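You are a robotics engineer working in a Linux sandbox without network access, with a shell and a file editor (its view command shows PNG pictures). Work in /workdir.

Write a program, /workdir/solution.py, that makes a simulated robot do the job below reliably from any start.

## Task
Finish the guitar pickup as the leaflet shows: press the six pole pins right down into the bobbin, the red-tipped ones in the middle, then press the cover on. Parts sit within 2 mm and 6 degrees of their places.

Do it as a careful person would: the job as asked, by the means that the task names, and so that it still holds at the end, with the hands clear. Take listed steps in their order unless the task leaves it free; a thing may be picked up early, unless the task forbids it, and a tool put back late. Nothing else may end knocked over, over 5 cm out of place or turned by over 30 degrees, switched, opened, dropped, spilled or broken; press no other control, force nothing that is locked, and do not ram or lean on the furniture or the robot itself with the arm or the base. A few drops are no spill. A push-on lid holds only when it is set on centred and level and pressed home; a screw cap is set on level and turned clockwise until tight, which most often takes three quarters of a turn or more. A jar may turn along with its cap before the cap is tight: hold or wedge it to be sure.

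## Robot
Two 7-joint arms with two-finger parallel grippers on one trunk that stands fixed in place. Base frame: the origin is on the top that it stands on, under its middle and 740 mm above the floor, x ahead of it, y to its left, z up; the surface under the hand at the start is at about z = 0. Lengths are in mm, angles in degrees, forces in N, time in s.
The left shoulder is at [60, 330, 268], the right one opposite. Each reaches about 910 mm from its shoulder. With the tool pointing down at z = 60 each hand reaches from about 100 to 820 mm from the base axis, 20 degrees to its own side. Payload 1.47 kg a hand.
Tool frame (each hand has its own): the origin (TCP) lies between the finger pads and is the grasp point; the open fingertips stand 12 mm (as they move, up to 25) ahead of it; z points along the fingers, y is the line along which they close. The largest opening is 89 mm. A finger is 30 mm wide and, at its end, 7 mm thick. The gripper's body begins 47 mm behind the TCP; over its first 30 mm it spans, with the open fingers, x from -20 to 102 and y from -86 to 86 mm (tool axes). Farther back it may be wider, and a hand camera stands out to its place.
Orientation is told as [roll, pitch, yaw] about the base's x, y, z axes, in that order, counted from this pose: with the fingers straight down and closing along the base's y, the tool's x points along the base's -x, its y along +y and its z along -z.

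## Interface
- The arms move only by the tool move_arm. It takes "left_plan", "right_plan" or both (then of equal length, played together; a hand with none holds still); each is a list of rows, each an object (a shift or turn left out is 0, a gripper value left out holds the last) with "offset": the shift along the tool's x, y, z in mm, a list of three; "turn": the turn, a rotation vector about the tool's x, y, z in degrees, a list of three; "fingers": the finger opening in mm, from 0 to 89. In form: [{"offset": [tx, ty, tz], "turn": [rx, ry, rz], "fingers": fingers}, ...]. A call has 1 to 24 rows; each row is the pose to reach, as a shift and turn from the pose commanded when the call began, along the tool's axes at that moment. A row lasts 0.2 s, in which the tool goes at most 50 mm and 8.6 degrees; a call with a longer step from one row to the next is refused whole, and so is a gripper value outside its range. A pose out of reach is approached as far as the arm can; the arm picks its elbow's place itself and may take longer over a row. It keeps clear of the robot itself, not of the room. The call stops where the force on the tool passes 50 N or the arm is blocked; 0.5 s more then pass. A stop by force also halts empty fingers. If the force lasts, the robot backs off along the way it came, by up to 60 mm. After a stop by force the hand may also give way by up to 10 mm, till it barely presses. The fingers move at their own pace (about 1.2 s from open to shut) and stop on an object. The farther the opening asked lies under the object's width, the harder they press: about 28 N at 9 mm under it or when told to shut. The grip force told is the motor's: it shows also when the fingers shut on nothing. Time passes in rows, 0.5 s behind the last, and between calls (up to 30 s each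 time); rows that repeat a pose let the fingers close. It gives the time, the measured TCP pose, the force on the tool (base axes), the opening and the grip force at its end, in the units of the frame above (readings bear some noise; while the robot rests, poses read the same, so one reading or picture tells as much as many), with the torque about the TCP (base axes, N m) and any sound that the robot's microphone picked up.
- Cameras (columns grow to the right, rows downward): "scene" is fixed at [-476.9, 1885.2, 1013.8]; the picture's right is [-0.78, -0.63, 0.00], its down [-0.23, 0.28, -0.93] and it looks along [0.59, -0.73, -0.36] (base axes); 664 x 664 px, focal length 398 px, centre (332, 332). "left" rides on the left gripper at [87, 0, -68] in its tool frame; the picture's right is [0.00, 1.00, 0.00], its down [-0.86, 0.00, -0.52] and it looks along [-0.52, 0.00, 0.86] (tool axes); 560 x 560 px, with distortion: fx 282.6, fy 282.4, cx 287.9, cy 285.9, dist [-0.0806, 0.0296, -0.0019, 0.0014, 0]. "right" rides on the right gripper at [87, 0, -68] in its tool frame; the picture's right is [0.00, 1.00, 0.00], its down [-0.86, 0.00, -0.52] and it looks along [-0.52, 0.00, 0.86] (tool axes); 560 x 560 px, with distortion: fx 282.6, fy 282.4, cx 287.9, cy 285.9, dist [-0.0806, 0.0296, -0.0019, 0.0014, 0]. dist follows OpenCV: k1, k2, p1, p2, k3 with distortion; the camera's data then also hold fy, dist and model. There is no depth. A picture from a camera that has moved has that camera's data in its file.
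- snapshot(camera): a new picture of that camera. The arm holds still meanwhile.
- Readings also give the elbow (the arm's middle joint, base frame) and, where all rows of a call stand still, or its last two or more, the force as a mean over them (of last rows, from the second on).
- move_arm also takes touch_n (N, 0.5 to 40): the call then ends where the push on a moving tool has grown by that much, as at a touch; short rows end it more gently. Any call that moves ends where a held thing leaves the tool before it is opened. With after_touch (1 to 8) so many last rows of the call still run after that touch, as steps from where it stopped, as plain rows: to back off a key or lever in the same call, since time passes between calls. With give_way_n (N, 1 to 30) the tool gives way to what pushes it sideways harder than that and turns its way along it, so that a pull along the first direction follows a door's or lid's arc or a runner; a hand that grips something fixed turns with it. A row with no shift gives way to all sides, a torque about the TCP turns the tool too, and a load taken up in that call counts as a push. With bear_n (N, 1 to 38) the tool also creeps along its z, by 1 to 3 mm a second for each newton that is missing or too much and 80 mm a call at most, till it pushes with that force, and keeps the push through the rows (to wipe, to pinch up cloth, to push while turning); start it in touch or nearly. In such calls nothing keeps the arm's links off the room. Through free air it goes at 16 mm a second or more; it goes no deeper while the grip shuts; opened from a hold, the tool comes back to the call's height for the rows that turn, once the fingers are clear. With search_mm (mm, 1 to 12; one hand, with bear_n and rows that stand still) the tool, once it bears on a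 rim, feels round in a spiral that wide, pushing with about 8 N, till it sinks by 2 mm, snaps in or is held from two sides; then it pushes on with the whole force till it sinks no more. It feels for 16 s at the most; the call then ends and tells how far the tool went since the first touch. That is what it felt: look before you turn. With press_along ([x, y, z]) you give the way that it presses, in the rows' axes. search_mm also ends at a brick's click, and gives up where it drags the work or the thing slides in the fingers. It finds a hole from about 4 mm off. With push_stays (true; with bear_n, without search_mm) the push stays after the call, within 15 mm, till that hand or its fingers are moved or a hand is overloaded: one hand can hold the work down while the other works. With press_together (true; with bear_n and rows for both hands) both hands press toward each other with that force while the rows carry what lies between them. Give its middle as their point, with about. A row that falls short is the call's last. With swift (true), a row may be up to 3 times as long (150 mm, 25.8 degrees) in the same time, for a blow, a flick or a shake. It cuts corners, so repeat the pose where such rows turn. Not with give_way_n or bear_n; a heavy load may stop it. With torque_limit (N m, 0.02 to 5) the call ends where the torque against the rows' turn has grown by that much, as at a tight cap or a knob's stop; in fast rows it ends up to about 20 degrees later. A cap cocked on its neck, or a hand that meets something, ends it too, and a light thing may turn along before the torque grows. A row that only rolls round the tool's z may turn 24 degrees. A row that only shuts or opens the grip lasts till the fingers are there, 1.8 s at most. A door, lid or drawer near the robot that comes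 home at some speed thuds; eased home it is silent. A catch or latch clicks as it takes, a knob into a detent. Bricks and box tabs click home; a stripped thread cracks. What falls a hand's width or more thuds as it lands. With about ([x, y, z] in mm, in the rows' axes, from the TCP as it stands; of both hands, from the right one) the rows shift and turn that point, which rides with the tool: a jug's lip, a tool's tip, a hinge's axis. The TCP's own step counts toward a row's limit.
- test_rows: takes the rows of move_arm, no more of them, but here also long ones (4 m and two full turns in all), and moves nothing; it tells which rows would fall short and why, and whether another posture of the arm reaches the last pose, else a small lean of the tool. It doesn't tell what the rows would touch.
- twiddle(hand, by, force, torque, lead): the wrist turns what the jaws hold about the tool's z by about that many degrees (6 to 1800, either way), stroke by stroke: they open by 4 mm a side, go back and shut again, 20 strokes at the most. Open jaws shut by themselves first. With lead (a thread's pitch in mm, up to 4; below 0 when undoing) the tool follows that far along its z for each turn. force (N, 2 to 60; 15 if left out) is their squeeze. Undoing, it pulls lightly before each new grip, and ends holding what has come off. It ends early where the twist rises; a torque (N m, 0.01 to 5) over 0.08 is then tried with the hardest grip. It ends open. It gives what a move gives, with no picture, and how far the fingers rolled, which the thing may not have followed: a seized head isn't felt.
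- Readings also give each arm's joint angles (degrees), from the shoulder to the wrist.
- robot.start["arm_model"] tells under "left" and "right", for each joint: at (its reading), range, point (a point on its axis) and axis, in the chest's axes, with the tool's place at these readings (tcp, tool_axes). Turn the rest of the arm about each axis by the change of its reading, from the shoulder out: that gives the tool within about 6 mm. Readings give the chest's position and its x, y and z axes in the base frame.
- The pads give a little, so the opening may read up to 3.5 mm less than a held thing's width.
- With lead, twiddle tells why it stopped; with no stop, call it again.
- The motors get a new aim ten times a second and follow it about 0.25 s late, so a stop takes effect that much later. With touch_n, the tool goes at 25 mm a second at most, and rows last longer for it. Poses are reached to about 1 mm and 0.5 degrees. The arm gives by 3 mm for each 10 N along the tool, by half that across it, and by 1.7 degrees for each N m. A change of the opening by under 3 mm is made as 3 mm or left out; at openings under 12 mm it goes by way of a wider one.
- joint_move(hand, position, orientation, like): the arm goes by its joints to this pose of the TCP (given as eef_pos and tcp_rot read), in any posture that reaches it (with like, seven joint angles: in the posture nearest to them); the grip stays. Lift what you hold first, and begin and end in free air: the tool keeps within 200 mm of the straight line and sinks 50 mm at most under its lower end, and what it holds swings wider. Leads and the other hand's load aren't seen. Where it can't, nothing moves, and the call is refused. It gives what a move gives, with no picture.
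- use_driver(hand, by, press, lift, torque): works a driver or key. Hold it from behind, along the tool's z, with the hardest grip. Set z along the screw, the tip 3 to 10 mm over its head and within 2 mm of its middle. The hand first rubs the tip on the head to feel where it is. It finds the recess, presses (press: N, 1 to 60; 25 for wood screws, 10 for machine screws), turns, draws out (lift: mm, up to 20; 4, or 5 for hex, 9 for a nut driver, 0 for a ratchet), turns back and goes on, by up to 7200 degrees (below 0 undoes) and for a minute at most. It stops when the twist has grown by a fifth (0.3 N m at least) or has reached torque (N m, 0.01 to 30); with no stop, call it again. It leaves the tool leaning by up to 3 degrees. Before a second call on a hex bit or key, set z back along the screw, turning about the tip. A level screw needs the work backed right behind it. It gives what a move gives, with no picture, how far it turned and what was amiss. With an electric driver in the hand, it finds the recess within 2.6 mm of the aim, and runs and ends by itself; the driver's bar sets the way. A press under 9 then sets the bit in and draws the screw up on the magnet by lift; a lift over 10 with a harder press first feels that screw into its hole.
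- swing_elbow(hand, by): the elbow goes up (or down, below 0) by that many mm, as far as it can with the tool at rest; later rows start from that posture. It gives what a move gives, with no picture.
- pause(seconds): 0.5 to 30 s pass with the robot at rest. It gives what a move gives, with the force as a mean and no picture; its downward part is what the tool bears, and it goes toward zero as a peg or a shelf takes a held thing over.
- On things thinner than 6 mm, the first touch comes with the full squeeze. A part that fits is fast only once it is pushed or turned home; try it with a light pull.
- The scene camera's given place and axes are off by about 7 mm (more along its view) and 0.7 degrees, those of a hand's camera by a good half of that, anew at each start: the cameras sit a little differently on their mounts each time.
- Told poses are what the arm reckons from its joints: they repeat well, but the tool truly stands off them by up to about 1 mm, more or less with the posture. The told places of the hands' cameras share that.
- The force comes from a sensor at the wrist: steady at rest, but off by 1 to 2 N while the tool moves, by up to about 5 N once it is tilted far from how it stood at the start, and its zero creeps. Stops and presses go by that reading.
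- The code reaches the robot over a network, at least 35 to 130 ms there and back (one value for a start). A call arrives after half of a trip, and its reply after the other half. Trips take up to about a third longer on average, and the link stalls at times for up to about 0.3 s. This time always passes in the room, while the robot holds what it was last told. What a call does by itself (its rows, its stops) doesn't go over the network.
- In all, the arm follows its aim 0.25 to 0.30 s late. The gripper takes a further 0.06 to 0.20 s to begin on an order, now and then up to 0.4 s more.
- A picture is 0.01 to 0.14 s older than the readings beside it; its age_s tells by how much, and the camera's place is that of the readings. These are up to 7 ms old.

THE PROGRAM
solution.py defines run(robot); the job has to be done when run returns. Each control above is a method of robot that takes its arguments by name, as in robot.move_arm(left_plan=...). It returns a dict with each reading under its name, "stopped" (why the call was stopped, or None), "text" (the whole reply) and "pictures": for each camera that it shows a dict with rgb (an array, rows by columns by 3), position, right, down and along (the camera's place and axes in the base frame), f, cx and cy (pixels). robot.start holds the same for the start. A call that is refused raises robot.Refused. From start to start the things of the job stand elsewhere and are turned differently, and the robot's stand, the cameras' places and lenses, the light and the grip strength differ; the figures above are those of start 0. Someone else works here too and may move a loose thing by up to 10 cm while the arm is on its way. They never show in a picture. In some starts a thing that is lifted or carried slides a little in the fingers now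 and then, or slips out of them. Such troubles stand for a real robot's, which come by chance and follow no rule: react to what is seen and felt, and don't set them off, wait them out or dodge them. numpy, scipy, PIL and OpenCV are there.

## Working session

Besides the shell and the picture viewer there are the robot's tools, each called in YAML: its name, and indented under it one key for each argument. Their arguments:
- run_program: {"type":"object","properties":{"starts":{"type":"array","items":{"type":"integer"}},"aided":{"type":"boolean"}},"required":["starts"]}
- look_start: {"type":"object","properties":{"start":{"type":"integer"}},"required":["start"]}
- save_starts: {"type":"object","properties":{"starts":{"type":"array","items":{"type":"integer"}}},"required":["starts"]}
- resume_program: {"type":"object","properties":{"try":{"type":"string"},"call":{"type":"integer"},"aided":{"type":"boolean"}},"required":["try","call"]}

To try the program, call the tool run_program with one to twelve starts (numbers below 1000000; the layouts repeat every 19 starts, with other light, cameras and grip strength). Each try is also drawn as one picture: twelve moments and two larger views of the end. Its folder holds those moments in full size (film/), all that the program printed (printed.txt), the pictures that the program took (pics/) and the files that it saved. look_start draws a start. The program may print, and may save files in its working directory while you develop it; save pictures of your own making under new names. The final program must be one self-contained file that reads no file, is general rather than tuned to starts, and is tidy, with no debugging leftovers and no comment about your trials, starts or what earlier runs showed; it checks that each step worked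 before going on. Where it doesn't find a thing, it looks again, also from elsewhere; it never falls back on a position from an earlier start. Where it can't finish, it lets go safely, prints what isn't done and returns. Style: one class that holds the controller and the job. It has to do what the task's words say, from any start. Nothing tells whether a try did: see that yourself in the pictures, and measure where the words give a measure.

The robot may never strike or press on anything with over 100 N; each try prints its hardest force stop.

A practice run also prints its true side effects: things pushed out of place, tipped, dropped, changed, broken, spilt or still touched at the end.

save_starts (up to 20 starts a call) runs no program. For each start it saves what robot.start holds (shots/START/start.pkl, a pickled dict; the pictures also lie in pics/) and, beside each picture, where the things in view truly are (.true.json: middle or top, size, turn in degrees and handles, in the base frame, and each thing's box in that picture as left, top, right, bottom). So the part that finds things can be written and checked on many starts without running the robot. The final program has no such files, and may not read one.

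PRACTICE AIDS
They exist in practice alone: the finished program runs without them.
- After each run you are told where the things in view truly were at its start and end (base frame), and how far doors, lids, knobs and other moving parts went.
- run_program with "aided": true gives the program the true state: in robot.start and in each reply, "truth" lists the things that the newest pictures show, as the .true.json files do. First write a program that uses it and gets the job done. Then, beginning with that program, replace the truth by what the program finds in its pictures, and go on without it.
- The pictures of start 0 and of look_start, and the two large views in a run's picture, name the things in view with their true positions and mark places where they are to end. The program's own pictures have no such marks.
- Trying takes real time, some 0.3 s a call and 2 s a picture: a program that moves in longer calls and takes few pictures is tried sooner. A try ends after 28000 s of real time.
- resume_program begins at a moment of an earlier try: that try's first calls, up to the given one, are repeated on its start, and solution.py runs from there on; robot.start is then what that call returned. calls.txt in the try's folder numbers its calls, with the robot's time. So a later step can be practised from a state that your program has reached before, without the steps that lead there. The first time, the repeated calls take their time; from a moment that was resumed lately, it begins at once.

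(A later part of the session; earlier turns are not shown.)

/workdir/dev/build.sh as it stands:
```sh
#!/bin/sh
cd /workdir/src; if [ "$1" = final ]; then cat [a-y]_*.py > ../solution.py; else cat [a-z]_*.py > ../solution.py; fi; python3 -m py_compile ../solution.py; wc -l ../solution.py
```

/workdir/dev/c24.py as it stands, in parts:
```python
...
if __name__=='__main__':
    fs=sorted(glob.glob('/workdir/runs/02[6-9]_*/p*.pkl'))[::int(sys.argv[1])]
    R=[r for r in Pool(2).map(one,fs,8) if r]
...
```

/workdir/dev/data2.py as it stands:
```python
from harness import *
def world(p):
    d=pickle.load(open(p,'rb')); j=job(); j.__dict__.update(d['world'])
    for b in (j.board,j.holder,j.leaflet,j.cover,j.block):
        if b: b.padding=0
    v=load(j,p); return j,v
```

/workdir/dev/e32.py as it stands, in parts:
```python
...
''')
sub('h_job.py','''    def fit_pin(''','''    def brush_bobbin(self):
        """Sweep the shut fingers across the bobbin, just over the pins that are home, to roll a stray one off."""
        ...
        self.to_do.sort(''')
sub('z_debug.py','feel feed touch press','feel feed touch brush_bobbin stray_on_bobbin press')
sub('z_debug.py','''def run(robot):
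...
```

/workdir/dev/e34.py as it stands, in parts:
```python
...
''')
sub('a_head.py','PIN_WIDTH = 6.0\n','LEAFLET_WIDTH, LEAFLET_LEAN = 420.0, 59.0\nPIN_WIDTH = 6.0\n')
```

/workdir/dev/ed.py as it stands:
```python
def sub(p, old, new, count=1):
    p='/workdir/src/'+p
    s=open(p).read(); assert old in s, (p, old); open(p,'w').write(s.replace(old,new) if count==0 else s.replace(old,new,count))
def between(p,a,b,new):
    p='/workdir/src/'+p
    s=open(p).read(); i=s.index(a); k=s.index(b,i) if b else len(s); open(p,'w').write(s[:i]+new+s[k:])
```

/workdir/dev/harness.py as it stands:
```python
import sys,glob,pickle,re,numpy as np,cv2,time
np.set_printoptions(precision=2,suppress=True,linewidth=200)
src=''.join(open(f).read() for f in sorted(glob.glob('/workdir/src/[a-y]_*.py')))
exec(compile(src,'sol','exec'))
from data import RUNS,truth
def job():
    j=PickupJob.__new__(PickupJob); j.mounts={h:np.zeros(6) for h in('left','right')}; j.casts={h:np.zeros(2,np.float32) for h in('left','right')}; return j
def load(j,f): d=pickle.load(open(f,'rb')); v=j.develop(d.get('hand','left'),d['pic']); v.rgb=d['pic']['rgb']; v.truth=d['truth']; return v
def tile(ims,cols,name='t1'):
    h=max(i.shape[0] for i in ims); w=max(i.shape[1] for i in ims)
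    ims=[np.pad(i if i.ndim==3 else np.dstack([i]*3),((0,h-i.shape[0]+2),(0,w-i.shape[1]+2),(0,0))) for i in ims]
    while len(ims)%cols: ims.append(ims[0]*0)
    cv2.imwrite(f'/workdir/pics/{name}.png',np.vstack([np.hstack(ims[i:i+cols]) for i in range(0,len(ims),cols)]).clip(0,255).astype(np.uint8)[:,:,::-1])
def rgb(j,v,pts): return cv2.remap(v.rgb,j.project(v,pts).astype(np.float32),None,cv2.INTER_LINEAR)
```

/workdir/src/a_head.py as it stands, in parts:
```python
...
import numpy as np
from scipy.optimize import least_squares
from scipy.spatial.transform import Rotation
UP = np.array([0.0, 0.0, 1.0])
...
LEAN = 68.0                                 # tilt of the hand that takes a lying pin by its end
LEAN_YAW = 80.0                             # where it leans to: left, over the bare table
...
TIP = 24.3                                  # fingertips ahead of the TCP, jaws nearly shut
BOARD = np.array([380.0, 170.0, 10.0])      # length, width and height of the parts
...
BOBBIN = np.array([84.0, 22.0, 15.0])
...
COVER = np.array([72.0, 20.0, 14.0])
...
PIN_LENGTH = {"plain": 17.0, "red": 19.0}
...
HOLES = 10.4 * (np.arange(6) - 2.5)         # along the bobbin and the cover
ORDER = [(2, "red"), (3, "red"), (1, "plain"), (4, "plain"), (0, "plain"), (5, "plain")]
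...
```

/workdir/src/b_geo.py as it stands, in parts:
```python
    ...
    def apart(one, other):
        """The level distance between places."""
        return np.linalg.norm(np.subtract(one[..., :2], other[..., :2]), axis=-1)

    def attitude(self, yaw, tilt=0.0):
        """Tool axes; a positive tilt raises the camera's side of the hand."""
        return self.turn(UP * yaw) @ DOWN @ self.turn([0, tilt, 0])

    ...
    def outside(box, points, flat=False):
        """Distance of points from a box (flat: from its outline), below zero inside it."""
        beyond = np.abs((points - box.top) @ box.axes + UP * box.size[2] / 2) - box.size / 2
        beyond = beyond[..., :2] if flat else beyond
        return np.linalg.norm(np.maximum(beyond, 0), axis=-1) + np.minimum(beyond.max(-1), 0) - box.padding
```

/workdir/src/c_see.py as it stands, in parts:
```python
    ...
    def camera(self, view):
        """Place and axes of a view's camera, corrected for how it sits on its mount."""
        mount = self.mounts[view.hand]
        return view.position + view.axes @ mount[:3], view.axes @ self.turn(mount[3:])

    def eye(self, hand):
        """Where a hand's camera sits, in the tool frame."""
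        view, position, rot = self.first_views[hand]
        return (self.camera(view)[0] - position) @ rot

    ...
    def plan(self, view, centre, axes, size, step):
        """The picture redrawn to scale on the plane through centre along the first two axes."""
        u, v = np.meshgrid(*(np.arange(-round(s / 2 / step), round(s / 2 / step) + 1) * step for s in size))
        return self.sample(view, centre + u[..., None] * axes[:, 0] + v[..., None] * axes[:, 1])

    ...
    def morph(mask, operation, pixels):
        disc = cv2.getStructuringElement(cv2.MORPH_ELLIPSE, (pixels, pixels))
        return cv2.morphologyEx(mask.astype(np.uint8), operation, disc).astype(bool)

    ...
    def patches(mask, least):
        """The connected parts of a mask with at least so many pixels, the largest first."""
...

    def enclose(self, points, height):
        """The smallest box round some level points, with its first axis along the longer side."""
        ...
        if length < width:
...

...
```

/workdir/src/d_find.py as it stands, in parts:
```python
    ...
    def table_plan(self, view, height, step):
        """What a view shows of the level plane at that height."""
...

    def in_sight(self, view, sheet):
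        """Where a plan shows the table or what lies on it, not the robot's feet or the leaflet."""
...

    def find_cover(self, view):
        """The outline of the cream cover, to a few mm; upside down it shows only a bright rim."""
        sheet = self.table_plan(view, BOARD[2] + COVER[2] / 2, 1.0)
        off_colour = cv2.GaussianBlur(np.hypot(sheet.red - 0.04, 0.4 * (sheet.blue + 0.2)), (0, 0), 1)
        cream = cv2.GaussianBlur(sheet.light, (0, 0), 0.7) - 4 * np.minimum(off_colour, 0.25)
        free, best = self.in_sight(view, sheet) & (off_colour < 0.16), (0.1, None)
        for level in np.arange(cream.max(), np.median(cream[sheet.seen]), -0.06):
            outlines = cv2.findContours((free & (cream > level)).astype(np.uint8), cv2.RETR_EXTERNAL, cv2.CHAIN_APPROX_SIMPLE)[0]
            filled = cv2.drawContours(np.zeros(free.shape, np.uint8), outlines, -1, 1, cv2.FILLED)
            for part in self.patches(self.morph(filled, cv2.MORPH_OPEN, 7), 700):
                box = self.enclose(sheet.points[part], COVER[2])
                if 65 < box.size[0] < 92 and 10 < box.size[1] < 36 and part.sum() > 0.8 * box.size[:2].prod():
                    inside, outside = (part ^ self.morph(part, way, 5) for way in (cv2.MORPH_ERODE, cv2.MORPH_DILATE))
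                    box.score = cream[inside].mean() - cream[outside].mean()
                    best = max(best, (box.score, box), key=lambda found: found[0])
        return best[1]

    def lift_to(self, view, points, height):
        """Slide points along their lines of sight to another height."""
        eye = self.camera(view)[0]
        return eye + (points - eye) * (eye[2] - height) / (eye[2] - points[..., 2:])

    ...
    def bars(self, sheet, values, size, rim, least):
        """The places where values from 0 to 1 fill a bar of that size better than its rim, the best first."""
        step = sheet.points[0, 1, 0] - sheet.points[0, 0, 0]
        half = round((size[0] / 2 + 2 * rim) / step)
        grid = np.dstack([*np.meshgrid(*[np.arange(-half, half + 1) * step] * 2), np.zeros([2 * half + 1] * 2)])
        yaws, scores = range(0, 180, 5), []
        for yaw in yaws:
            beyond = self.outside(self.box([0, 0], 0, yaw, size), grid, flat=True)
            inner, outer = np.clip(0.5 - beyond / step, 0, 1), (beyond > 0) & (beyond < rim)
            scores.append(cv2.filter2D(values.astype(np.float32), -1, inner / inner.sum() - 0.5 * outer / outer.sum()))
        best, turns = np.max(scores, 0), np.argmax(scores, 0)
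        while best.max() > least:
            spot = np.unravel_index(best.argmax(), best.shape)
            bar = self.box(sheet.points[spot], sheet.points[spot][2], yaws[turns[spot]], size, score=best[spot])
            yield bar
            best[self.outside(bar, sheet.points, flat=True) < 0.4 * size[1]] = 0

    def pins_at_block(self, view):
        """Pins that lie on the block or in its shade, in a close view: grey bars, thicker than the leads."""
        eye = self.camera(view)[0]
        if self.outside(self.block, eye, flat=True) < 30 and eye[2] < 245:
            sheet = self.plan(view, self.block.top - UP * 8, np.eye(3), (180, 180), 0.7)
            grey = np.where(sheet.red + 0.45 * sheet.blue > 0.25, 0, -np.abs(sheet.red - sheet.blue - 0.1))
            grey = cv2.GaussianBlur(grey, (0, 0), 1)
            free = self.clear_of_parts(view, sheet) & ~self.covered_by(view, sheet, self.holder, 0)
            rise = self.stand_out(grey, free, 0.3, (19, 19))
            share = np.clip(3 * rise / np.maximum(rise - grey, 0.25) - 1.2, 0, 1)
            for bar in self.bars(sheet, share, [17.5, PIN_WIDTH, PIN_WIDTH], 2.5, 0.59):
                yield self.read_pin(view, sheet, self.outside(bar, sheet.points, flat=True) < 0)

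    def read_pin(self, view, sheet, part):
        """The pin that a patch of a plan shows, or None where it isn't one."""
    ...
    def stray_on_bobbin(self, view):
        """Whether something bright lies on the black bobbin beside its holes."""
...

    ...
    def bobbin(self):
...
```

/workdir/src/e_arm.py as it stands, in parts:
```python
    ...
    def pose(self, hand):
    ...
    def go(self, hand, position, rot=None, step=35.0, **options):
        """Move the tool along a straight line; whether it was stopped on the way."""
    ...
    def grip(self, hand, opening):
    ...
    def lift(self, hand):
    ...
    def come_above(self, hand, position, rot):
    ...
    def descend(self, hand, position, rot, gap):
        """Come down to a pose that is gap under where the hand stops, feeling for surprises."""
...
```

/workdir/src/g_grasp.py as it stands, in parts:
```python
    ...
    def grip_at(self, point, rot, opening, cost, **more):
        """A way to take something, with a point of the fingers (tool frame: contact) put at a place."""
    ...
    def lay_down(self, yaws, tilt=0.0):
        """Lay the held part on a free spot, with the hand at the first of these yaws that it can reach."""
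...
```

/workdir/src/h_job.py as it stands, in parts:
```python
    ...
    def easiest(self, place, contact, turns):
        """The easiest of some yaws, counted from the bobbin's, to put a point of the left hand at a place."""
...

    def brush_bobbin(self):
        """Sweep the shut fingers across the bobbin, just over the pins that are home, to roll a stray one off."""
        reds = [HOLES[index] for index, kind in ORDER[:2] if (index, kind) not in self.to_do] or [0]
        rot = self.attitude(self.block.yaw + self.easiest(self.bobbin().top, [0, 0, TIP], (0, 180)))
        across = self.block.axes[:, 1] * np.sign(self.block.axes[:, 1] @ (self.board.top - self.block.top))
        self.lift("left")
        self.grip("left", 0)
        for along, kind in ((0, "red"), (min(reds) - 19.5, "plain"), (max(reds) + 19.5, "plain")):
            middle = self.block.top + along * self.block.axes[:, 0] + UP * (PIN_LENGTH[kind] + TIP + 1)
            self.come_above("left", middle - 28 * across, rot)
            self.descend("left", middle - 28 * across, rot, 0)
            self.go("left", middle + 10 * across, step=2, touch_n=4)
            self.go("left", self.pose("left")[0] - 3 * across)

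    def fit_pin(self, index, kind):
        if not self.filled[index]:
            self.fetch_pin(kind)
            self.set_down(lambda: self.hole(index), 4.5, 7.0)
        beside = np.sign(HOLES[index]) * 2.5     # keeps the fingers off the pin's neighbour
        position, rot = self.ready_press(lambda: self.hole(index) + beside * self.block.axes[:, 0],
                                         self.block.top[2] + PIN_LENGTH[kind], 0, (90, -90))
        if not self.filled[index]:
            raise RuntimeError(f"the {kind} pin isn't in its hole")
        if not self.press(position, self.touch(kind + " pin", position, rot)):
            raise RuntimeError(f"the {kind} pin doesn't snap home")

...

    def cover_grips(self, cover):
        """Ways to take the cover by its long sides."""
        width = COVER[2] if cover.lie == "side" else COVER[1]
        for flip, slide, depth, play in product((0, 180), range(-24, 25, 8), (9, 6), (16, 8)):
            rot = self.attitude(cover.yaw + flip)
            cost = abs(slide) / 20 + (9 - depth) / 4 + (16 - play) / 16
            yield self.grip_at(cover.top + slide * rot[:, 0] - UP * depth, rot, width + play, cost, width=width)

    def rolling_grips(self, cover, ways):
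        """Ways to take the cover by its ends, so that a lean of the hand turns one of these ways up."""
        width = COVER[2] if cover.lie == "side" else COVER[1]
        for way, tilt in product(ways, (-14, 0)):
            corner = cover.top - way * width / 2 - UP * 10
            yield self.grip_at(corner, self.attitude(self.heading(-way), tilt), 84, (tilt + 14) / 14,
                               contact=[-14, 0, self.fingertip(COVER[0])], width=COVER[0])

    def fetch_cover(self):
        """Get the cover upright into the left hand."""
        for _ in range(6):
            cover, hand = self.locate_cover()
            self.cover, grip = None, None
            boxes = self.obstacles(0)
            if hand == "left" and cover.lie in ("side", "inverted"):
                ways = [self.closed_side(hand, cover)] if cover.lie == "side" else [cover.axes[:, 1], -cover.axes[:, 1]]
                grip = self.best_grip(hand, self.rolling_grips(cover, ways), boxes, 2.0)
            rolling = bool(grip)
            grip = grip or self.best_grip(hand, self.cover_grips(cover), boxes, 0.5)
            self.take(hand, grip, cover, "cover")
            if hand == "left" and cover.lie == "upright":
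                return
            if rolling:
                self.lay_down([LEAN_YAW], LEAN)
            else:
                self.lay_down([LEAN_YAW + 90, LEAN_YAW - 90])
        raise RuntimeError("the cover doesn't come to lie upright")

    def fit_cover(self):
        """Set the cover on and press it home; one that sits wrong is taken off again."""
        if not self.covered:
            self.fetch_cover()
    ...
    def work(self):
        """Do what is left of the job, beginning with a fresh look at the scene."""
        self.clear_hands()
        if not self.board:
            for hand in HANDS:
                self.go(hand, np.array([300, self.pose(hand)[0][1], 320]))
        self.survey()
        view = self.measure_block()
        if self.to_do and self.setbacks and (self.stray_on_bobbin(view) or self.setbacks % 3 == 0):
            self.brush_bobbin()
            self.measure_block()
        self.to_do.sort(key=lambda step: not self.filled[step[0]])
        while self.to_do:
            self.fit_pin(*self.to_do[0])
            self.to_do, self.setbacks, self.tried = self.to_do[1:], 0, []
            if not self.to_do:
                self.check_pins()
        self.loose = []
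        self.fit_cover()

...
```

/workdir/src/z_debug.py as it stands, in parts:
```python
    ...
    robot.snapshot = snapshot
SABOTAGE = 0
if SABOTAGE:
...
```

View /workdir/pics/t1.png

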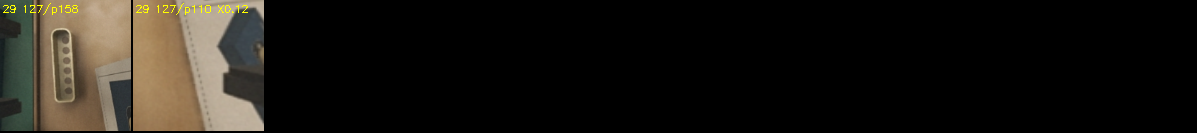

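```bash
cd /workdir; sed -i 's/(off_colour < 0.16), (0.1, None)/(off_colour < 0.2), (0.25, None)/' src/d_find.py; cd dev; export OMP_NUM_THREADS=1 OPENBLAS_NUM_THREADS=1; timeout 550 python3 c32.py; cat > c34.py <<'E'
from data2 import *
from multiprocessing import Pool
cv2.setNumThreads(1)
def one(p):
    try: j,v=world(p)
    except Exception: return None
    if j.held or not j.block or not j.board or not j.leaflet or not v.truth or j.camera(v)[0][2]<185: return None
    j.leaflet.size=np.array([448,340,150.])
    b=j.find_cover(v); t=[t for t in v.truth if t['name'].startswith('cream')]
    if b and (not t or j.apart(j.lift_to(v,b.top,t[0]['centre'][2]),np.array(t[0]['centre']))>15): return p,b
    return 0
R=Pool(2).map(one,sorted(glob.glob('/workdir/runs/02[6-9]_*/p*.pkl'))[::4],8)
F=[r for r in R if r]; print(sum(r==0 for r in R),len(F)); ims=[]
for p,b in sorted(F,key=lambda r:-r[1].score)[:18]:
    j,v=world(p); im=np.ascontiguousarray(rgb(j,v,j.plan(v,b.top,np.eye(3),(130,130),1).points)); cv2.putText(im,p[15:-4].replace('_start',' ')+' %.2f'%b.score,(2,12),0,0.35,(255,255,0),1); ims.append(im)
if ims: tile(ims,9)
E
timeout 400 python3 c34.py
```

```text
close 56 ok 55 none 1 d [1.15 1.51 1.82] ang [0.49 1.01 3.45] len [68.12 74.57 91.12] wid [13.52 21.04 25.38] score [0.48 0.55 0.99] t 0.15
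far 74 ok 73 none 1 d [3.2  4.8  6.04] ang [0.5  1.46 2.22] len [71.64 74.01 89.14] wid [20.19 21.44 26.79] score [0.41 0.53 0.72] t 0.58
430 25
```

View /workdir/pics/t1.png

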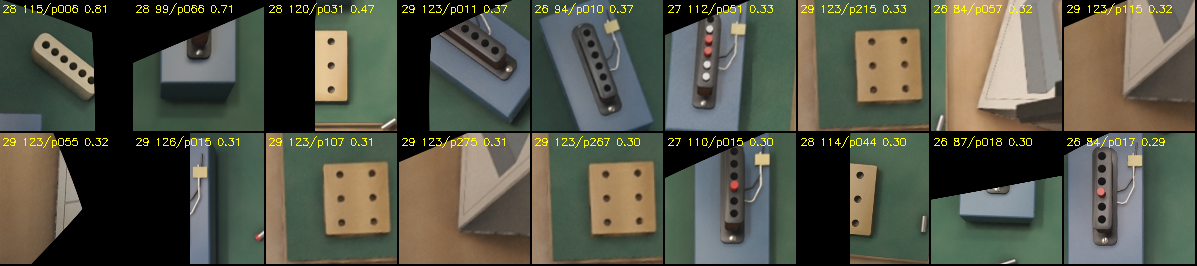

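```bash
cd /workdir; python3 - <<'E'
import sys; sys.path.insert(0,'dev')
from ed import *
between('d_find.py','    def find_cover','    def lift_to','''    def find_cover(self, view):
        """The outline of the cream cover, to a few mm; upside down it shows only a bright rim."""
        sheet = self.table_plan(view, BOARD[2] + COVER[2] / 2, 1.0)
        off_colour = cv2.GaussianBlur(np.hypot(sheet.red - 0.04, 0.4 * (sheet.blue + 0.2)), (0, 0), 1)
        cream = cv2.GaussianBlur(sheet.light, (0, 0), 0.7) - 4 * np.minimum(off_colour, 0.25)
        free, best = self.in_sight(view, sheet) & (off_colour < 0.2), (0.35, None)
        for level in np.arange(cream.max(), np.median(cream[sheet.seen]), -0.06):
            for part in self.patches(self.morph(binary_fill_holes(free & (cream > level)), cv2.MORPH_OPEN, 7), 700):
                box = self.enclose(sheet.points[part], COVER[2])
                if 65 < box.size[0] < 94 and 10 < box.size[1] < 36 and part.sum() > 0.8 * box.size[:2].prod():
                    rim, around = (part ^ self.morph(part, way, 5) for way in (cv2.MORPH_ERODE, cv2.MORPH_DILATE))
                    contrast = cream[rim].mean() - cream[around].mean()
                    if contrast > best[0] and sheet.seen[around].all() and np.median(off_colour[rim]) < 0.125:
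                        best = (contrast, box)
                        box.score = contrast
        return best[1]

''')
sub('a_head.py','from scipy.optimize','from scipy.ndimage import binary_fill_holes\nfrom scipy.optimize')
E
cd dev; export OMP_NUM_THREADS=1 OPENBLAS_NUM_THREADS=1; timeout 550 python3 c32.py; cp ../pics/t1.png ../pics/t2.png; timeout 400 python3 c34.py
```

```text
close 56 ok 55 none 1 d [1.15 1.56 1.9 ] ang [0.49 1.01 3.45] len [68.12 74.57 92.05] wid [13.52 21.04 25.38] score [0.48 0.55 0.99] t 0.23
far 74 ok 73 none 1 d [3.2  4.8  6.04] ang [0.5  1.46 2.22] len [71.64 74.01 89.14] wid [20.19 21.44 26.79] score [0.41 0.53 0.72] t 0.91
454 1
```

```bash
cd /workdir; python3 - <<'E'
import sys; sys.path.insert(0,'dev')
from ed import *
sub('d_find.py','''                        box.score = contrast
''','')
sub('d_find.py',', size, score=best[spot])',', size)')
between('h_job.py','    def cover_grips','    def rolling_grips','''    def cover_grips(self, cover):
        """Ways to take the cover from above: by its long sides or, at a cost, by its ends."""
        sides = COVER[2] if cover.lie == "side" else COVER[1]
        for turned, width, slides in ((0, sides, range(-24, 25, 8)), (90, COVER[0], range(-12, 13, 4))):
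            for flip, slide, depth, play in product((0, 180), slides, (9, 6), (16, 8)):
                rot = self.attitude(cover.yaw + turned + flip)
                cost = abs(slide) / 20 + (9 - depth) / 4 + (16 - play) / 16 + turned / 40
                yield self.grip_at(cover.top + slide * rot[:, 0] - UP * depth, rot, width + play, cost, width=width)

''')
sub('h_job.py','''            if hand == "left" and cover.lie == "upright":
                return
            if rolling:
                self.lay_down([LEAN_YAW], LEAN)
            else:
                self.lay_down([LEAN_YAW + 90, LEAN_YAW - 90])
''','''            if rolling:
                self.lay_down([LEAN_YAW], LEAN)
            elif grip.width == COVER[0]:
                self.lay_down([LEAN_YAW, LEAN_YAW + 180])
            elif hand == "right" or cover.lie != "upright":
                self.lay_down([LEAN_YAW + 90, LEAN_YAW - 90])
            else:
                return
''')
between('h_job.py','    def brush_bobbin','    def fit_pin','''    def brush_bobbin(self):
        """Sweep the shut fingers across the bobbin, just over the pins that are home, to roll a stray one off."""
        reds = [HOLES[index] for index, kind in ORDER[:2] if (index, kind) not in self.to_do]
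        lanes = [(0, "red"), (min(reds) - 19.5, "plain"), (max(reds) + 19.5, "plain")] if reds else [
            (along, "plain") for along in (0, -24, 24)]
        rot = self.attitude(self.block.yaw + self.easiest(self.bobbin().top, [0, 0, TIP], (0, 180)))
        across = self.block.axes[:, 1] * self.chance.choice((-1, 1))
        self.lift("left")
        self.grip("left", 0)
        for along, kind in lanes:
            middle = self.block.top + along * self.block.axes[:, 0] + UP * (PIN_LENGTH[kind] + TIP + 1.2)
            self.come_above("left", middle - 28 * across, rot)
            self.descend("left", middle - 28 * across, rot, 0)
            self.go("left", middle + 6 * across, step=2, touch_n=7)
            self.go("left", self.pose("left")[0] - 3 * across)

''')
sub('h_job.py','''            raise RuntimeError(f"the {kind} pin doesn't snap home")''','''            self.brush_bobbin()
            raise RuntimeError(f"the {kind} pin doesn't snap home")''')
E
grep -n "brush_bobbin" -B3 -A22 runs/029_start105/trace.txt | cut -c1-170 | head -90
```

```text
124- 156.2     mv7 touc=6 l [213.4, 12.7, 73.6] [-0.1, 0.0, 13.6] F [0.4, 0.2, -0.1] op 0.0  
125- 160.1     mv21 touc=4 l [219.2, -14.1, 75.4] [-0.1, 0.0, 13.6] F [0.3, 0.0, 0.0] op 0.0 row 16: TOUCH 
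126- 161.1     mv2 l [218.9, -11.7, 74.3] [-0.1, 0.0, 13.6] F [0.4, -0.1, -0.1] op 0.0  
127: 161.1 brush_bobbin () -> None
128- 162.7     mv5 l [218.5, -10.8, 134.6] [-0.2, 0.0, 13.6] F [0.5, -0.1, -0.1] op 0.0  
129- 164.2     swing l [281.1, -22.0, 156.8] [0.0, 8.2, 0.0] F [0.4, -0.4, -0.6] op 0.0  
130- 164.2 pic 21 red-t[231, -77, 13] y-78 t90;
131- 164.2 measure_block () -> <hand=left position=[204.6 -21.9 237. ]> <top=[205.8 -18.1  32. ] yaw=13.63 padding=0.00> [-1.4, -1.36, 0.7, -1.07, -0.89, -0.71]
132- 165.7     swing l [247.2, 78.0, 126.4] [-0.2, 8.2, 0.0] F [0.1, -0.1, -0.9] op 0.0  
133- 165.7 pic 22
134- 167.2     mv2 l [247.6, 78.0, 136.5] [0.1, 8.0, 0.0] F [0.4, -0.1, -0.6] op 0.0  
135- 168.3     swing l [247.6, 77.4, 194.4] [0.0, 7.9, 0.0] F [0.2, -0.4, -0.8] op 0.0  
136- 168.3 pic 23
137- 173.6     swing l [306.4, -81.3, 110.9] [-0.1, 8.0, -0.1] F [0.5, -0.3, -0.6] op 0.0  
138- 173.6 pic 24
139- 173.6 locate_pin (red) -> (<top=[230.  -76.1  16. ] yaw=12.23 padding=0.00 kind=red standing=False pointed=True>, left)
140- 173.6 best_grip (left, , 5.00) -> None
141- 173.6 best_grip (left, , 1.00) -> <position=[230.  -76.1  35.6] opening=13.00 cost=0.00 width=6.00 skew=0 room=6.96 rating=-2.88 aside=[ 1.   0.2 -0. ]>
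142- 175.3     mv3 l [306.5, -81.1, 136.0] [-0.1, 8.0, 0.0] F [0.2, -0.3, -0.5] op 0.0  
143- 176.7     swing l [229.8, -76.4, 134.7] [-0.2, -0.1, 12.1] F [0.0, -0.2, 0.0] op 0.0  
144- 178.0     mv1 fing=13.0 l [229.9, -76.2, 134.5] [-0.2, -0.1, 12.1] F [0.2, -0.1, 0.0] op 12.7  
145- 179.0     mv2 l [229.7, -76.0, 102.4] [0.3, 0.1, 12.6] F [0.0, -0.1, 0.1] op 12.7  
146- 182.2     mv13 touc=6 l [230.5, -75.9, 46.1] [-0.2, -0.1, 12.1] F [0.0, 0.1, -0.1] op 12.7  
147- 185.2     mv13 touc=2.0 l [230.0, -76.6, 35.0] [-0.2, -0.1, 12.1] F [0.4, 0.1, 0.6] op 12.7 row 12: TOUCH 
148- 185.2 feel (left, [230.  -76.1  32.6]) -> 2.40
149- 186.7     mv1 fing=0.0 l [230.0, -76.6, 35.0] [-0.2, -0.1, 12.1] F [0.3, -0.2, 0.0] op 6.0  
--
398- 541.3     mv7 touc=6 l [223.7, 14.4, 74.2] [0.0, 0.3, 13.8] F [0.3, -0.6, 0.4] op 0.0  
399- 544.1     mv20 touc=4 l [227.7, -3.0, 75.2] [-0.1, 0.3, 13.8] F [0.3, -0.3, 0.2] op 0.0 row 11: TOUCH 
400- 545.2     mv2 l [227.3, -0.3, 74.8] [-0.1, 0.3, 13.8] F [0.1, -0.5, -0.1] op 0.0  
401: 545.2 brush_bobbin () -> None
402- 546.6     mv4 l [226.3, -0.5, 134.1] [0.0, -0.1, 13.8] F [0.1, -0.2, 0.0] op 0.0  
403- 548.0     swing l [281.1, -22.2, 156.9] [0.1, 8.1, -0.2] F [0.2, -0.7, -0.5] op 0.0  
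404- 548.0 pic 52
405- 548.0 measure_block () -> <hand=left position=[204.3 -21.9 236.9]> <top=[205.9 -18.3  32. ] yaw=13.71 padding=0.00> [-1.42, 0.7, 0.7, 0.83, 0.66, 0.74]
406- 551.3     swing l [192.5, 55.9, 156.7] [-0.1, 7.8, 103.8] F [0.4, -0.3, 0.1] op 0.0  
407- 551.3 pic 53
408- 551.3 measure_block () -> <hand=left position=[210.2 -18.4 236.2]> <top=[206.1 -18.4  32. ] yaw=13.68 padding=0.00> [-1.35, 0.69, 0.68, 0.84, 0.64, 0.78]
409- 553.1     swing l [223.4, -14.3, 134.0] [0.0, -0.2, 103.7] F [0.1, -0.3, 0.1] op 0.0  
410- 554.1     mv2 l [224.2, -13.6, 102.7] [0.0, 0.2, 103.7] F [0.3, -0.5, 0.1] op 0.0  
411- 555.5     mv4 touc=6 l [223.2, -14.2, 91.2] [0.0, 0.1, 103.7] F [0.1, -0.1, 0.0] op 0.0  
412- 558.9     mv19 touc=2.0 l [223.8, -14.9, 77.3] [-0.1, 0.2, 103.7] F [0.4, -0.2, 0.6] op 0.0 row 14: TOUCH 
413- 558.9 feel (left, [223.7 -14.1  70.3]) -> 7.00
414- 558.9 touch (plain pin, [223.7 -14.1  73.3], R) -> 4.00
415- 562.8     mv16 bear=22 give=1 l [223.4, -18.7, 76.5] [-1.0, -0.5, 103.6] F [1.0, -1.4, 20.9] op 0.0  
416- 566.6     mv16 bear=30 give=1 l [222.3, -19.5, 76.1] [-2.4, -1.3, 103.9] F [-0.3, -0.2, 30.9] op 0.0  
417- 570.4     mv16 bear=38 give=1 l [221.3, -20.5, 75.7] [-5.2, -3.5, 104.6] F [0.6, -1.8, 39.2] op 0.0  
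418- 572.2     mv6 bear=1 give=1 l [217.9, -11.5, 77.2] [-4.9, -4.9, 104.5] F [1.2, -0.3, 1.1] op 0.0  
419- 573.6     mv4 l [218.4, -11.3, 136.2] [-4.8, -4.8, 104.5] F [0.5, -0.2, -0.1] op 0.0  
420- 573.6 press ([223.7 -14.1  73.3], 4.00) -> False
421- 573.6 fit_pin RAISED the plain pin doesn't snap home
422- 576.9     swing l [314.9, -94.3, 304.9] [-0.1, 8.0, 0.1] F [0.0, -0.5, -0.3] op 0.0  
423- 576.9 pic 54
--
448- 613.4     mv7 touc=6 l [223.6, 15.0, 73.6] [0.2, 0.1, 13.7] F [0.1, -0.3, 0.3] op 0.0  
449- 616.8     mv20 touc=4 l [228.7, -8.3, 75.4] [0.2, 0.1, 13.7] F [0.2, -0.4, 0.1] op 0.0 row 14: TOUCH 
450- 617.8     mv2 l [228.2, -5.7, 74.9] [0.2, 0.0, 13.7] F [0.4, -0.4, -0.1] op 0.0  
451: 617.8 brush_bobbin () -> None
452- 619.2     mv4 l [227.7, -5.4, 134.4] [0.2, 0.0, 13.7] F [0.3, -0.4, 0.0] op 0.0  
453- 620.6     swing l [281.2, -22.3, 156.9] [0.0, 7.9, 0.1] F [0.2, -0.5, -0.6] op 0.0  
454- 620.6 pic 58 plain[227, -18, 50] y-81 t90;
455- 620.6 measure_block () -> <hand=left position=[204.2 -21.9 236.8]> <top=[206.  -18.1  32. ] yaw=13.65 padding=0.00> [-1.4, 0.69, 0.69, 0.83, -0.37, -0.58]
456- 622.0     swing l [279.6, 78.0, 125.0] [-0.1, 7.9, 0.0] F [0.1, -0.5, -0.6] op 0.0  
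457- 622.0 pic 59
458- 623.6     mv2 l [279.3, 78.0, 136.1] [0.0, 7.9, 0.0] F [0.2, -0.6, -0.5] op 0.0  
459- 624.6     swing l [279.6, 77.5, 194.7] [-0.1, 7.9, 0.0] F [0.2, -0.7, -0.5] op 0.0  
460- 624.6 pic 60
461- 627.2     swing l [248.6, 52.6, 125.2] [0.1, 7.9, 0.0] F [0.2, -0.8, -0.3] op 0.0  
462- 627.2 pic 61
463- 627.2 locate_pin (plain) -> (<top=[173.1  57.8  30. ] yaw=91.18 padding=0.00 kind=plain standing=True>, left)
464- 627.2 best_grip (left, , 0.00) -> <position=[173.1  57.8  48.3] opening=14 cost=0.00 width=6.00 room=28.82 rating=-2.89 aside=[-0.  1.  0.]>
465- 628.7     mv2 l [248.4, 52.8, 136.1] [0.0, 7.9, 0.0] F [0.1, -0.9, -0.5] op 0.0  
466- 635.1     swing l [172.5, 57.6, 134.2] [-0.2, 0.0, -88.8] F [0.4, -0.4, -0.1] op 0.0  
467- 636.3     mv1 fing=14.0 l [172.5, 57.5, 134.2] [-0.2, 0.0, -88.8] F [0.4, -0.1, 0.0] op 14.0  
468- 637.3     mv2 l [173.8, 58.5, 102.3] [0.1, 0.0, -88.8] F [0.3, -0.1, -0.1] op 14.0  
469- 640.0     mv10 touc=6 l [173.0, 57.5, 59.1] [0.2, 0.0, -88.8] F [0.4, -0.4, 0.1] op 14.0  
470- 642.8     mv11 touc=2.0 l [173.1, 57.9, 48.6] [0.2, 0.0, -88.8] F [0.3, -0.4, 0.2] op 14.0  
471- 642.8 feel (left, [173.1  57.8  48.3]) -> None
472- 644.0     mv1 fing=0.0 l [173.1, 57.9, 48.6] [0.2, 0.0, -88.8] F [0.4, -0.4, 0.1] op 6.5  
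473- 644.8     mv1 l [173.1, 57.9, 48.6] [0.2, 0.0, -88.8] F [0.4, -0.5, 0.1] op 6.5  
--
828-1153.9     mv7 touc=6 l [223.2, 14.5, 74.4] [0.0, 0.1, 13.5] F [0.5, -0.6, 0.1] op 0.0  
829-1158.5     mv20 touc=4 l [232.5, -22.2, 74.0] [-0.1, 0.1, 13.5] F [0.2, -0.9, 0.1] op 0.0  
830-1159.5     mv2 l [232.1, -19.0, 73.8] [0.0, 0.1, 13.5] F [0.4, -0.9, 0.1] op 0.0  
831:1159.5 brush_bobbin () -> None
832-1161.2     mv5 l [231.1, -19.2, 135.0] [0.2, -0.3, 13.5] F [0.3, -0.8, 0.1] op 0.0  
833-1162.5     swing l [281.5, -22.7, 157.2] [-0.1, 8.0, 0.3] F [0.4, -1.0, -0.6] op 0.0  
834-1162.5 pic 93 plain[194, -51, 35] y-157 t90;
835-1162.5 measure_block () -> <hand=left position=[204.8 -22.5 236.9]> <top=[206.3 -18.2  32. ] yaw=13.65 padding=0.00> [-1.39, 0.7, 0.69, 0.84, 0.91, 0.97]
836-1164.2     swing l [281.3, -22.6, 190.3] [0.0, -0.1, 0.2] F [0.3, -0.8, -0.1] op 0.0  
```

```bash
cd /workdir; python3 - <<'E'
import sys; sys.path.insert(0,'dev')
from ed import *
between('h_job.py','    def brush_bobbin','    def fit_pin','''    def brush_bobbin(self):
        """Sweep the shut fingers across the bobbin, just over the pins that are home, to roll a stray one off."""
        home = [(HOLES[index], PIN_LENGTH[kind]) for index, kind in ORDER if (index, kind) not in self.to_do]
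        rot = self.attitude(self.block.yaw + self.easiest(self.bobbin().top, [0, 0, TIP], (0, 180)))
        across = self.block.axes[:, 1] * self.chance.choice((-1, 1))
        self.lift("left")
        self.grip("left", 0)
        for along in (-35.5, 35.5, -25, 25, -14.5, 14.5, 0):
            height = max((length for place, length in home if abs(place - along) < 19), default=BOBBIN[2])
            middle = self.block.top + along * self.block.axes[:, 0] + UP * (height + TIP + 1.3)
            self.come_above("left", middle - 26 * across, rot)
            self.descend("left", middle - 26 * across, rot, 0)
            self.go("left", middle + 6 * across, step=2, touch_n=7)
            self.go("left", self.pose("left")[0] - 3 * across)

''')
sub('h_job.py','''        if self.to_do and self.setbacks and (self.stray_on_bobbin(view) or self.setbacks % 3 == 0):
''','''        stuck = self.setbacks % 4 == 3 and not any(self.filled[index] for index, _ in self.to_do)
        if self.to_do and self.setbacks and (stuck or self.stray_on_bobbin(view)):
''')
sub('z_debug.py','SABOTAGE = 0','SABOTAGE = 1')
E
sh dev/build.sh
```

```text
1414 ../solution.py
```

run_program:
  starts: [105,123,126,127]
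  aided: true

```text
start 105: the program ran to its end; ended at 1987 s after 1154 calls; force stops 0; side effects: none; picture: runs/035_start105/film.png
truly, at the start (base frame, mm): clamped pickup bobbin middle [207.0, -19.0, 29.0], turned -167.0 degrees; plain pole pin middle [174.0, 105.0, 22.0], turned -89.0 degrees; plain pole pin middle [174.0, 57.0, 22.0], turned -89.0 degrees; red-tipped pole pin middle [174.0, 81.0, 23.0], turned -89.0 degrees; red-tipped pole pin middle [206.0, 57.0, 23.0], turned -89.0 degrees; plain pole pin middle [243.0, 98.0, 13.0], turned 73.0 degrees; plain pole pin middle [206.0, 81.0, 22.0], turned -89.0 degrees; cream pickup cover middle [173.0, -226.0, 17.0], turned -56.0 degrees; pickup leaflet middle [481.0, -57.0, 133.0], turned -81.0 degrees; pickup board middle [202.0, -49.0, 9.0], turned -89.0 degrees
truly, at the end (base frame, mm): clamped pickup bobbin middle [208.0, -19.0, 29.0], turned -167.0 degrees; plain pole pin middle [223.0, -15.0, 41.0], turned -77.0 degrees; plain pole pin middle [233.0, -13.0, 41.0], turned 103.0 degrees; red-tipped pole pin middle [213.0, -18.0, 42.0], turned 78.0 degrees; red-tipped pole pin middle [203.0, -20.0, 42.0], turned -168.0 degrees; plain pole pin middle [182.0, -25.0, 41.0], turned 15.0 degrees; plain pole pin middle [192.0, -23.0, 41.0], turned 14.0 degrees; cream pickup cover middle [208.0, -19.0, 41.0], turned 13.0 degrees; pickup board middle [202.0, -49.0, 9.0], turned -89.0 degrees; pickup leaflet middle [481.0, -57.0, 133.0], turned -81.0 degrees
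Looking again: dropped on purpose.
Looking again: the red pin doesn't snap home.
Looking again: dropped on purpose.
Looking again: the plain pin doesn't snap home.
Looking again: the plain pin left the fingers.
Looking again: dropped on purpose.
Looking again: the plain pin left the fingers.
Looking again: the plain pin left the fingers.
Looking again: dropped on purpose.

start 123: the program ran to its end; ended at 1978 s after 1063 calls; force stops 0; side effects: none; picture: runs/035_start123/film.png
truly, at the start (base frame, mm): clamped pickup bobbin middle [223.0, -67.0, 29.0], turned -144.0 degrees; plain pole pin middle [211.0, 134.0, 13.0], turned -112.0 degrees; plain pole pin middle [228.0, 63.0, 22.0], turned -92.0 degrees; red-tipped pole pin middle [228.0, 87.0, 23.0], turned -92.0 degrees; red-tipped pole pin middle [260.0, 62.0, 23.0], turned -92.0 degrees; plain pole pin middle [335.0, 95.0, 13.0], turned 118.0 degrees; plain pole pin middle [286.0, 75.0, 13.0], turned -137.0 degrees; cream pickup cover middle [163.0, -217.0, 17.0], turned -49.0 degrees; pickup leaflet middle [528.0, -64.0, 133.0], turned -87.0 degrees; pickup board middle [250.0, -44.0, 9.0], turned -92.0 degrees
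truly, at the end (base frame, mm): clamped pickup bobbin middle [223.0, -68.0, 29.0], turned -144.0 degrees; plain pole pin middle [244.0, -52.0, 41.0], turned -72.0 degrees; plain pole pin middle [211.0, -77.0, 41.0], turned -129.0 degrees; red-tipped pole pin middle [227.0, -64.0, 42.0], turned 141.0 degrees; red-tipped pole pin middle [219.0, -71.0, 42.0], turned -173.0 degrees; plain pole pin middle [236.0, -58.0, 41.0], turned 170.0 degrees; plain pole pin middle [202.0, -83.0, 41.0], turned -131.0 degrees; cream pickup cover middle [223.0, -68.0, 41.0], turned 36.0 degrees; pickup board middle [250.0, -44.0, 9.0], turned -92.0 degrees; pickup leaflet middle [528.0, -64.0, 133.0], turned -87.0 degrees
Looking again: dropped on purpose.
Looking again: dropped on purpose.
Looking again: the plain pin left the fingers.
Looking again: the plain pin left the fingers.
Looking again: dropped on purpose.
Looking again: the plain pin left the fingers.
Looking again: dropped on purpose.

start 126: the program ran to its end; ended at 1091 s after 601 calls; force stops 0; side effects: none; picture: runs/035_start126/film.png
truly, at the start (base frame, mm): clamped pickup bobbin middle [245.0, -110.0, 29.0], turned -90.0 degrees; plain pole pin middle [229.0, 44.0, 22.0], turned -90.0 degrees; plain pole pin middle [229.0, -4.0, 22.0], turned -90.0 degrees; red-tipped pole pin middle [229.0, 20.0, 23.0], turned -90.0 degrees; red-tipped pole pin middle [330.0, -86.0, 13.0], turned -126.0 degrees; plain pole pin middle [261.0, 44.0, 22.0], turned -90.0 degrees; plain pole pin middle [261.0, 20.0, 22.0], turned -90.0 degrees; cream pickup cover middle [298.0, -279.0, 17.0], turned -10.0 degrees; pickup leaflet middle [513.0, -98.0, 133.0], turned -75.0 degrees; pickup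 board middle [255.0, -110.0, 9.0], turned -90.0 degrees
truly, at the end (base frame, mm): clamped pickup bobbin middle [245.0, -110.0, 29.0], turned -90.0 degrees; plain pole pin middle [245.0, -126.0, 41.0], turned 179.0 degrees; plain pole pin middle [245.0, -84.0, 41.0], turned -90.0 degrees; red-tipped pole pin middle [245.0, -105.0, 42.0], turned -91.0 degrees; red-tipped pole pin middle [245.0, -116.0, 42.0], turned 43.0 degrees; plain pole pin middle [245.0, -136.0, 41.0], turned -114.0 degrees; plain pole pin middle [245.0, -95.0, 41.0], turned -91.0 degrees; cream pickup cover middle [245.0, -110.0, 41.0], turned 90.0 degrees; pickup board middle [255.0, -110.0, 9.0], turned -90.0 degrees; pickup leaflet middle [513.0, -98.0, 133.0], turned -75.0 degrees
truly, parts that move: brown carton left bottom flap turns from 90 (shut) to 0 (open) degrees: -1.1 at the start, -1.1 to -1.1 on the way, -1.1 at the end; brown carton right bottom flap turns from 90 (shut) to 0 (open) degrees: 1 at the start, 1 to 1 on the way, 1 at the end; brown carton front bottom flap turns from 90 (shut) to 0 (open) degrees: 0.2 at the start, 0.2 to 0.2 on the way, 0.2 at the end
Looking again: dropped on purpose.
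Looking again: dropped on purpose.
Looking again: dropped on purpose.
Looking again: dropped on purpose.

start 127: the program ran to its end; ended at 3186 s after 1500 calls; force stops 0; side effects: none; picture: runs/035_start127/film.png
truly, at the start (base frame, mm): clamped pickup bobbin middle [274.0, -226.0, 29.0], turned -87.0 degrees; plain pole pin middle [356.0, 6.0, 3.0], turned 50.0 degrees; cream pickup cover middle [312.0, -338.0, 17.0], turned -18.0 degrees; pickup leaflet middle [517.0, -42.0, 133.0], turned -102.0 degrees; pickup board middle [255.0, -160.0, 9.0], turned -90.0 degrees
truly, at the end (base frame, mm): clamped pickup bobbin middle [274.0, -226.0, 29.0], turned -87.0 degrees; plain pole pin middle [273.0, -200.0, 41.0], turned 104.0 degrees; plain pole pin middle [275.0, -242.0, 41.0], turned -88.0 degrees; red-tipped pole pin middle [274.0, -221.0, 42.0], turned -88.0 degrees; red-tipped pole pin middle [244.0, -260.0, 35.0], turned 135.0 degrees; plain pole pin middle [275.0, -252.0, 41.0], turned 3.0 degrees; plain pole pin middle [273.0, -211.0, 41.0], turned 2.0 degrees; cream pickup cover middle [312.0, -338.0, 17.0], turned -18.0 degrees; pickup board middle [255.0, -160.0, 9.0], turned -90.0 degrees; pickup leaflet middle [517.0, -42.0, 133.0], turned -102.0 degrees; guitar body board middle [232.0, -160.0, -162.0], turned -90.0 degrees
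Looking again: dropped on purpose.
Looking again: no red pin is to be had.
Looking again: the plain pin left the fingers.
Looking again: dropped on purpose.
Looking again: no red pin is to be had.
Looking again: no red pin is to be had.
Looking again: the plain pin left the fingers.
Looking again: the plain pin left the fingers.
Looking again: no red pin is to be had.
Looking again: no red pin is to be had.
Looking again: no red pin is to be had.
Looking again: no red pin is to be had.
Looking again: no red pin is to be had.
Looking again: no red pin is to be had.
Looking again: no red pin is to be had.
Looking again: no red pin is to be had.
Looking again: no red pin is to be had.
Looking again: no red pin is to be had.
Looking again: no red pin is to be had.
Looking again: no red pin is to be had.
Looking again: no red pin is to be had.
Looking again: no red pin is to be had.
Not done: 1 pins and the cover are not pressed home.
```

```bash
cd /workdir; grep -n "red-t\[24" runs/035_start127/trace.txt | head -3; grep -n "locate_pin\|pic " runs/035_start127/trace.txt | sed -n '22,60p' | cut -c1-150 | tr '\n' ';'; cd dev; cat > c35.py <<'E'
from data2 import *
ims=[]
for p in sorted(glob.glob('/workdir/runs/035_start127/p*.pkl'))[:60]:
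    j,v=world(p)
    if not j.block or not v.truth or j.held: continue
    t=[t for t in v.truth if t['name'].startswith('red') and abs(t['centre'][2]-35)<2]
    eye=j.camera(v)[0]
    if not t or j.outside(j.block,eye,flat=True)>30 or eye[2]>245: continue
    c=np.array(t[0]['centre'])
    sheet=j.plan(v,c,np.eye(3),(50,50),0.25)
    grey = np.where(sheet.red + 0.45 * sheet.blue > 0.25, 0, -np.abs(sheet.red - sheet.blue - 0.1))
    ims+=[rgb(j,v,sheet.points),(255+grey*300).clip(0,255)]
    print(p[-8:],eye,[x and (x.top,x.kind) for x in j.pins_at_block(v)])
tile(ims[:12],6)
E
python3 c35.py
```

```text
148: 202.3 pic 19 red-t[244, -260, 35] y135 t89;
139: 192.1 pic 18;148: 202.3 pic 19 red-t[244, -260, 35] y135 t89;;150: 204.5 pic 20;153: 211.8 pic 21;156: 216.7 pic 22;161: 222.2 pic 23;164: 230.4 pic 24;166: 238.4 pic 25;168: 247.3 pic 26;170: 255.6 pic 27;172: 260.2 pic 28;174: 265.6 pic 29;176: 271.5 pic 30;178: 277.5 pic 31;180: 285.5 pic 32;182: 290.2 pic 33;184: 297.1 pic 34;186: 301.2 pic 35;188: 307.5 pic 36;190: 313.2 pic 37;191: 313.2 locate_pin RAISED no red pin is to be had;194: 319.4 pic 38;196: 321.7 pic 39;199: 329.3 pic 40;202: 334.2 pic 41;207: 339.5 pic 42;210: 347.7 pic 43;212: 355.8 pic 44;214: 358.7 pic 45;215: 358.7 locate_pin (plain) -> (<top=[261.  -30.7  30. ] yaw=89.77 padding=0.00 kind=plain standing=True>, left);229: 375.9 pic 46 plain[269, -156, 129] y3 t8;;244: 396.1 pic 47 plain[273, -210, 48] y3 t0;;258: 412.6 pic 48 plain[273, -210, 41] y2 t0;;260: 415.0 pic 49;261: 415.0 locate_pin (plain) -> (<top=[229.2 -54.6  30. ] yaw=89.70 padding=0.00 kind=plain standing=True>, left);275: 433.3 pic 50;290: 454.5 pic 51 plain[275, -242, 46] y-88 t1;;304: 470.6 pic 52 plain[275, -242, 41] y-88 t0;;306: 472.9 pic 53;p022.pkl [ 273.66 -222.47  232.11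] []
p027.pkl [ 273.26 -226.28  232.41] []
p041.pkl [ 273.56 -222.47  233.41] []
p047.pkl [ 274.22 -225.68  232.4 ] []
p051.pkl [ 273.83 -226.    232.42] []
p060.pkl [ 273.35 -222.38  232.21] []
```

View /workdir/pics/t1.png

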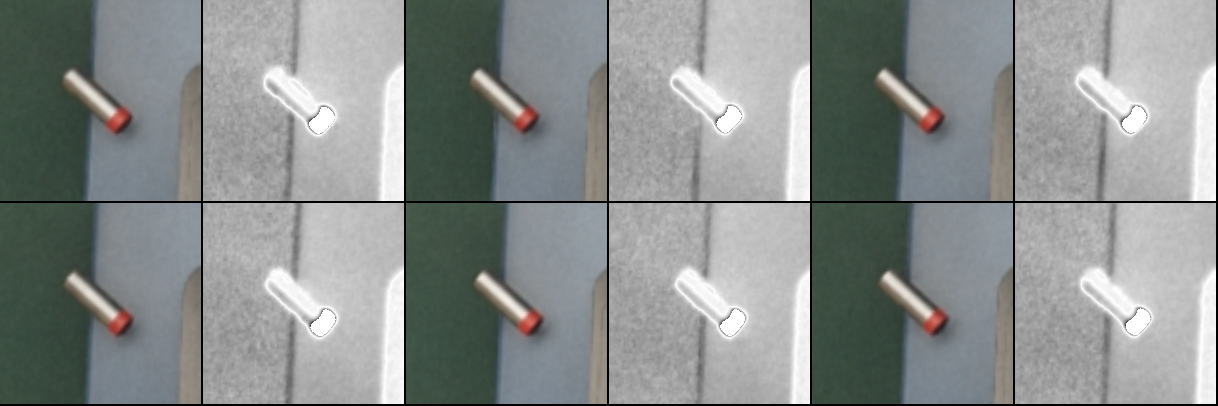

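```bash
cd /workdir; python3 - <<'E'
import sys; sys.path.insert(0,'dev')
from ed import *
sub('d_find.py','''            grey = np.where(sheet.red + 0.45 * sheet.blue > 0.25, 0, -np.abs(sheet.red - sheet.blue - 0.1))
            grey = cv2.GaussianBlur(grey, (0, 0), 1)
''','''            cool, yellow = sheet.blue - sheet.red + 0.1, -2 * sheet.blue - 0.8 * sheet.red - 0.15
            grey = -np.maximum(cv2.GaussianBlur(np.dstack([cool, yellow]), (0, 0), 1).max(2), 0)
''')
sub('d_find.py','np.maximum(rise - grey, 0.25) - 1.2','np.maximum(rise - grey, 0.25) * A - B')
sub('d_find.py','np.clip(3 * rise','np.clip(rise')
sub('d_find.py','2.5, 0.59):\n                yield self.read_pin(view, sheet, self.outside(bar, sheet.points, flat=True) < 0)','2.5, 0.4):\n                pin = self.read_pin(view, sheet, self.outside(bar, sheet.points, flat=True) < 0)\n                if pin: pin.score = bar.score\n                yield pin')
sub('d_find.py','yaws[turns[spot]], size)','yaws[turns[spot]], size, score=best[spot])')
E
cd dev; python3 - <<'E'
import pickle
from data2 import *
keep=pickle.load(open('c30.pkl','rb'))
n=0;cnt={}
for p in sorted(glob.glob('/workdir/runs/035_*/p*.pkl')):
    j,v=world(p)
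    if not j.block or not v.truth or j.held: continue
    eye=j.camera(v)[0]
    if j.outside(j.block,eye,flat=True)>30 or eye[2]>245 or eye[2]<150: continue
    T=[t for t in v.truth if 'pin' in t['name'] and t['tilt']>60 and t['centre'][2]<45 and j.outside(j.block,np.array(t['centre']),flat=True)<25]
    key=(p.split('/')[-2],*[tuple(np.array(t['centre'])//5) for t in T]); cnt[key]=cnt.get(key,0)+1
    if cnt[key]<=3: keep.append(p); n+=1
print(n); pickle.dump(keep,open('c30.pkl','wb'))
E
export OMP_NUM_THREADS=1 OPENBLAS_NUM_THREADS=1; timeout 250 python3 c30.py 1 3 1.2; timeout 250 python3 c30.py 1 3 1.6
```

```text
35
153 found 90 missed 0 false 171
36 dist [1.26 2.49 3.4 ] ang [2.   6.08 7.34] score [0.56 0.64 0.67 0.72] kind 0.8333333333333334
54 dist [1.25 2.56 3.44] ang [2.46 5.68 7.09] score [0.56 0.61 0.75 0.85] kind 0.8703703703703703
false scores [0.58 0.56 0.54 0.53 0.53 0.53 0.52 0.52 0.52 0.52 0.51 0.51 0.51 0.51 0.5  0.5  0.5  0.5  0.5  0.5  0.5  0.5  0.49 0.49 0.49 0.49 0.49 0.49 0.49 0.49]
153 found 86 missed 4 false 6
35 dist [1.58 2.39 4.  ] ang [2.   6.08 7.34] score [0.43 0.47 0.53 0.58] kind 0.8285714285714286
51 dist [1.22 2.5  3.79] ang [2.34 6.37 9.66] score [0.41 0.51 0.66 0.75] kind 0.9215686274509803
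false scores [0.45 0.42 0.42 0.41 0.41 0.4 ]
```

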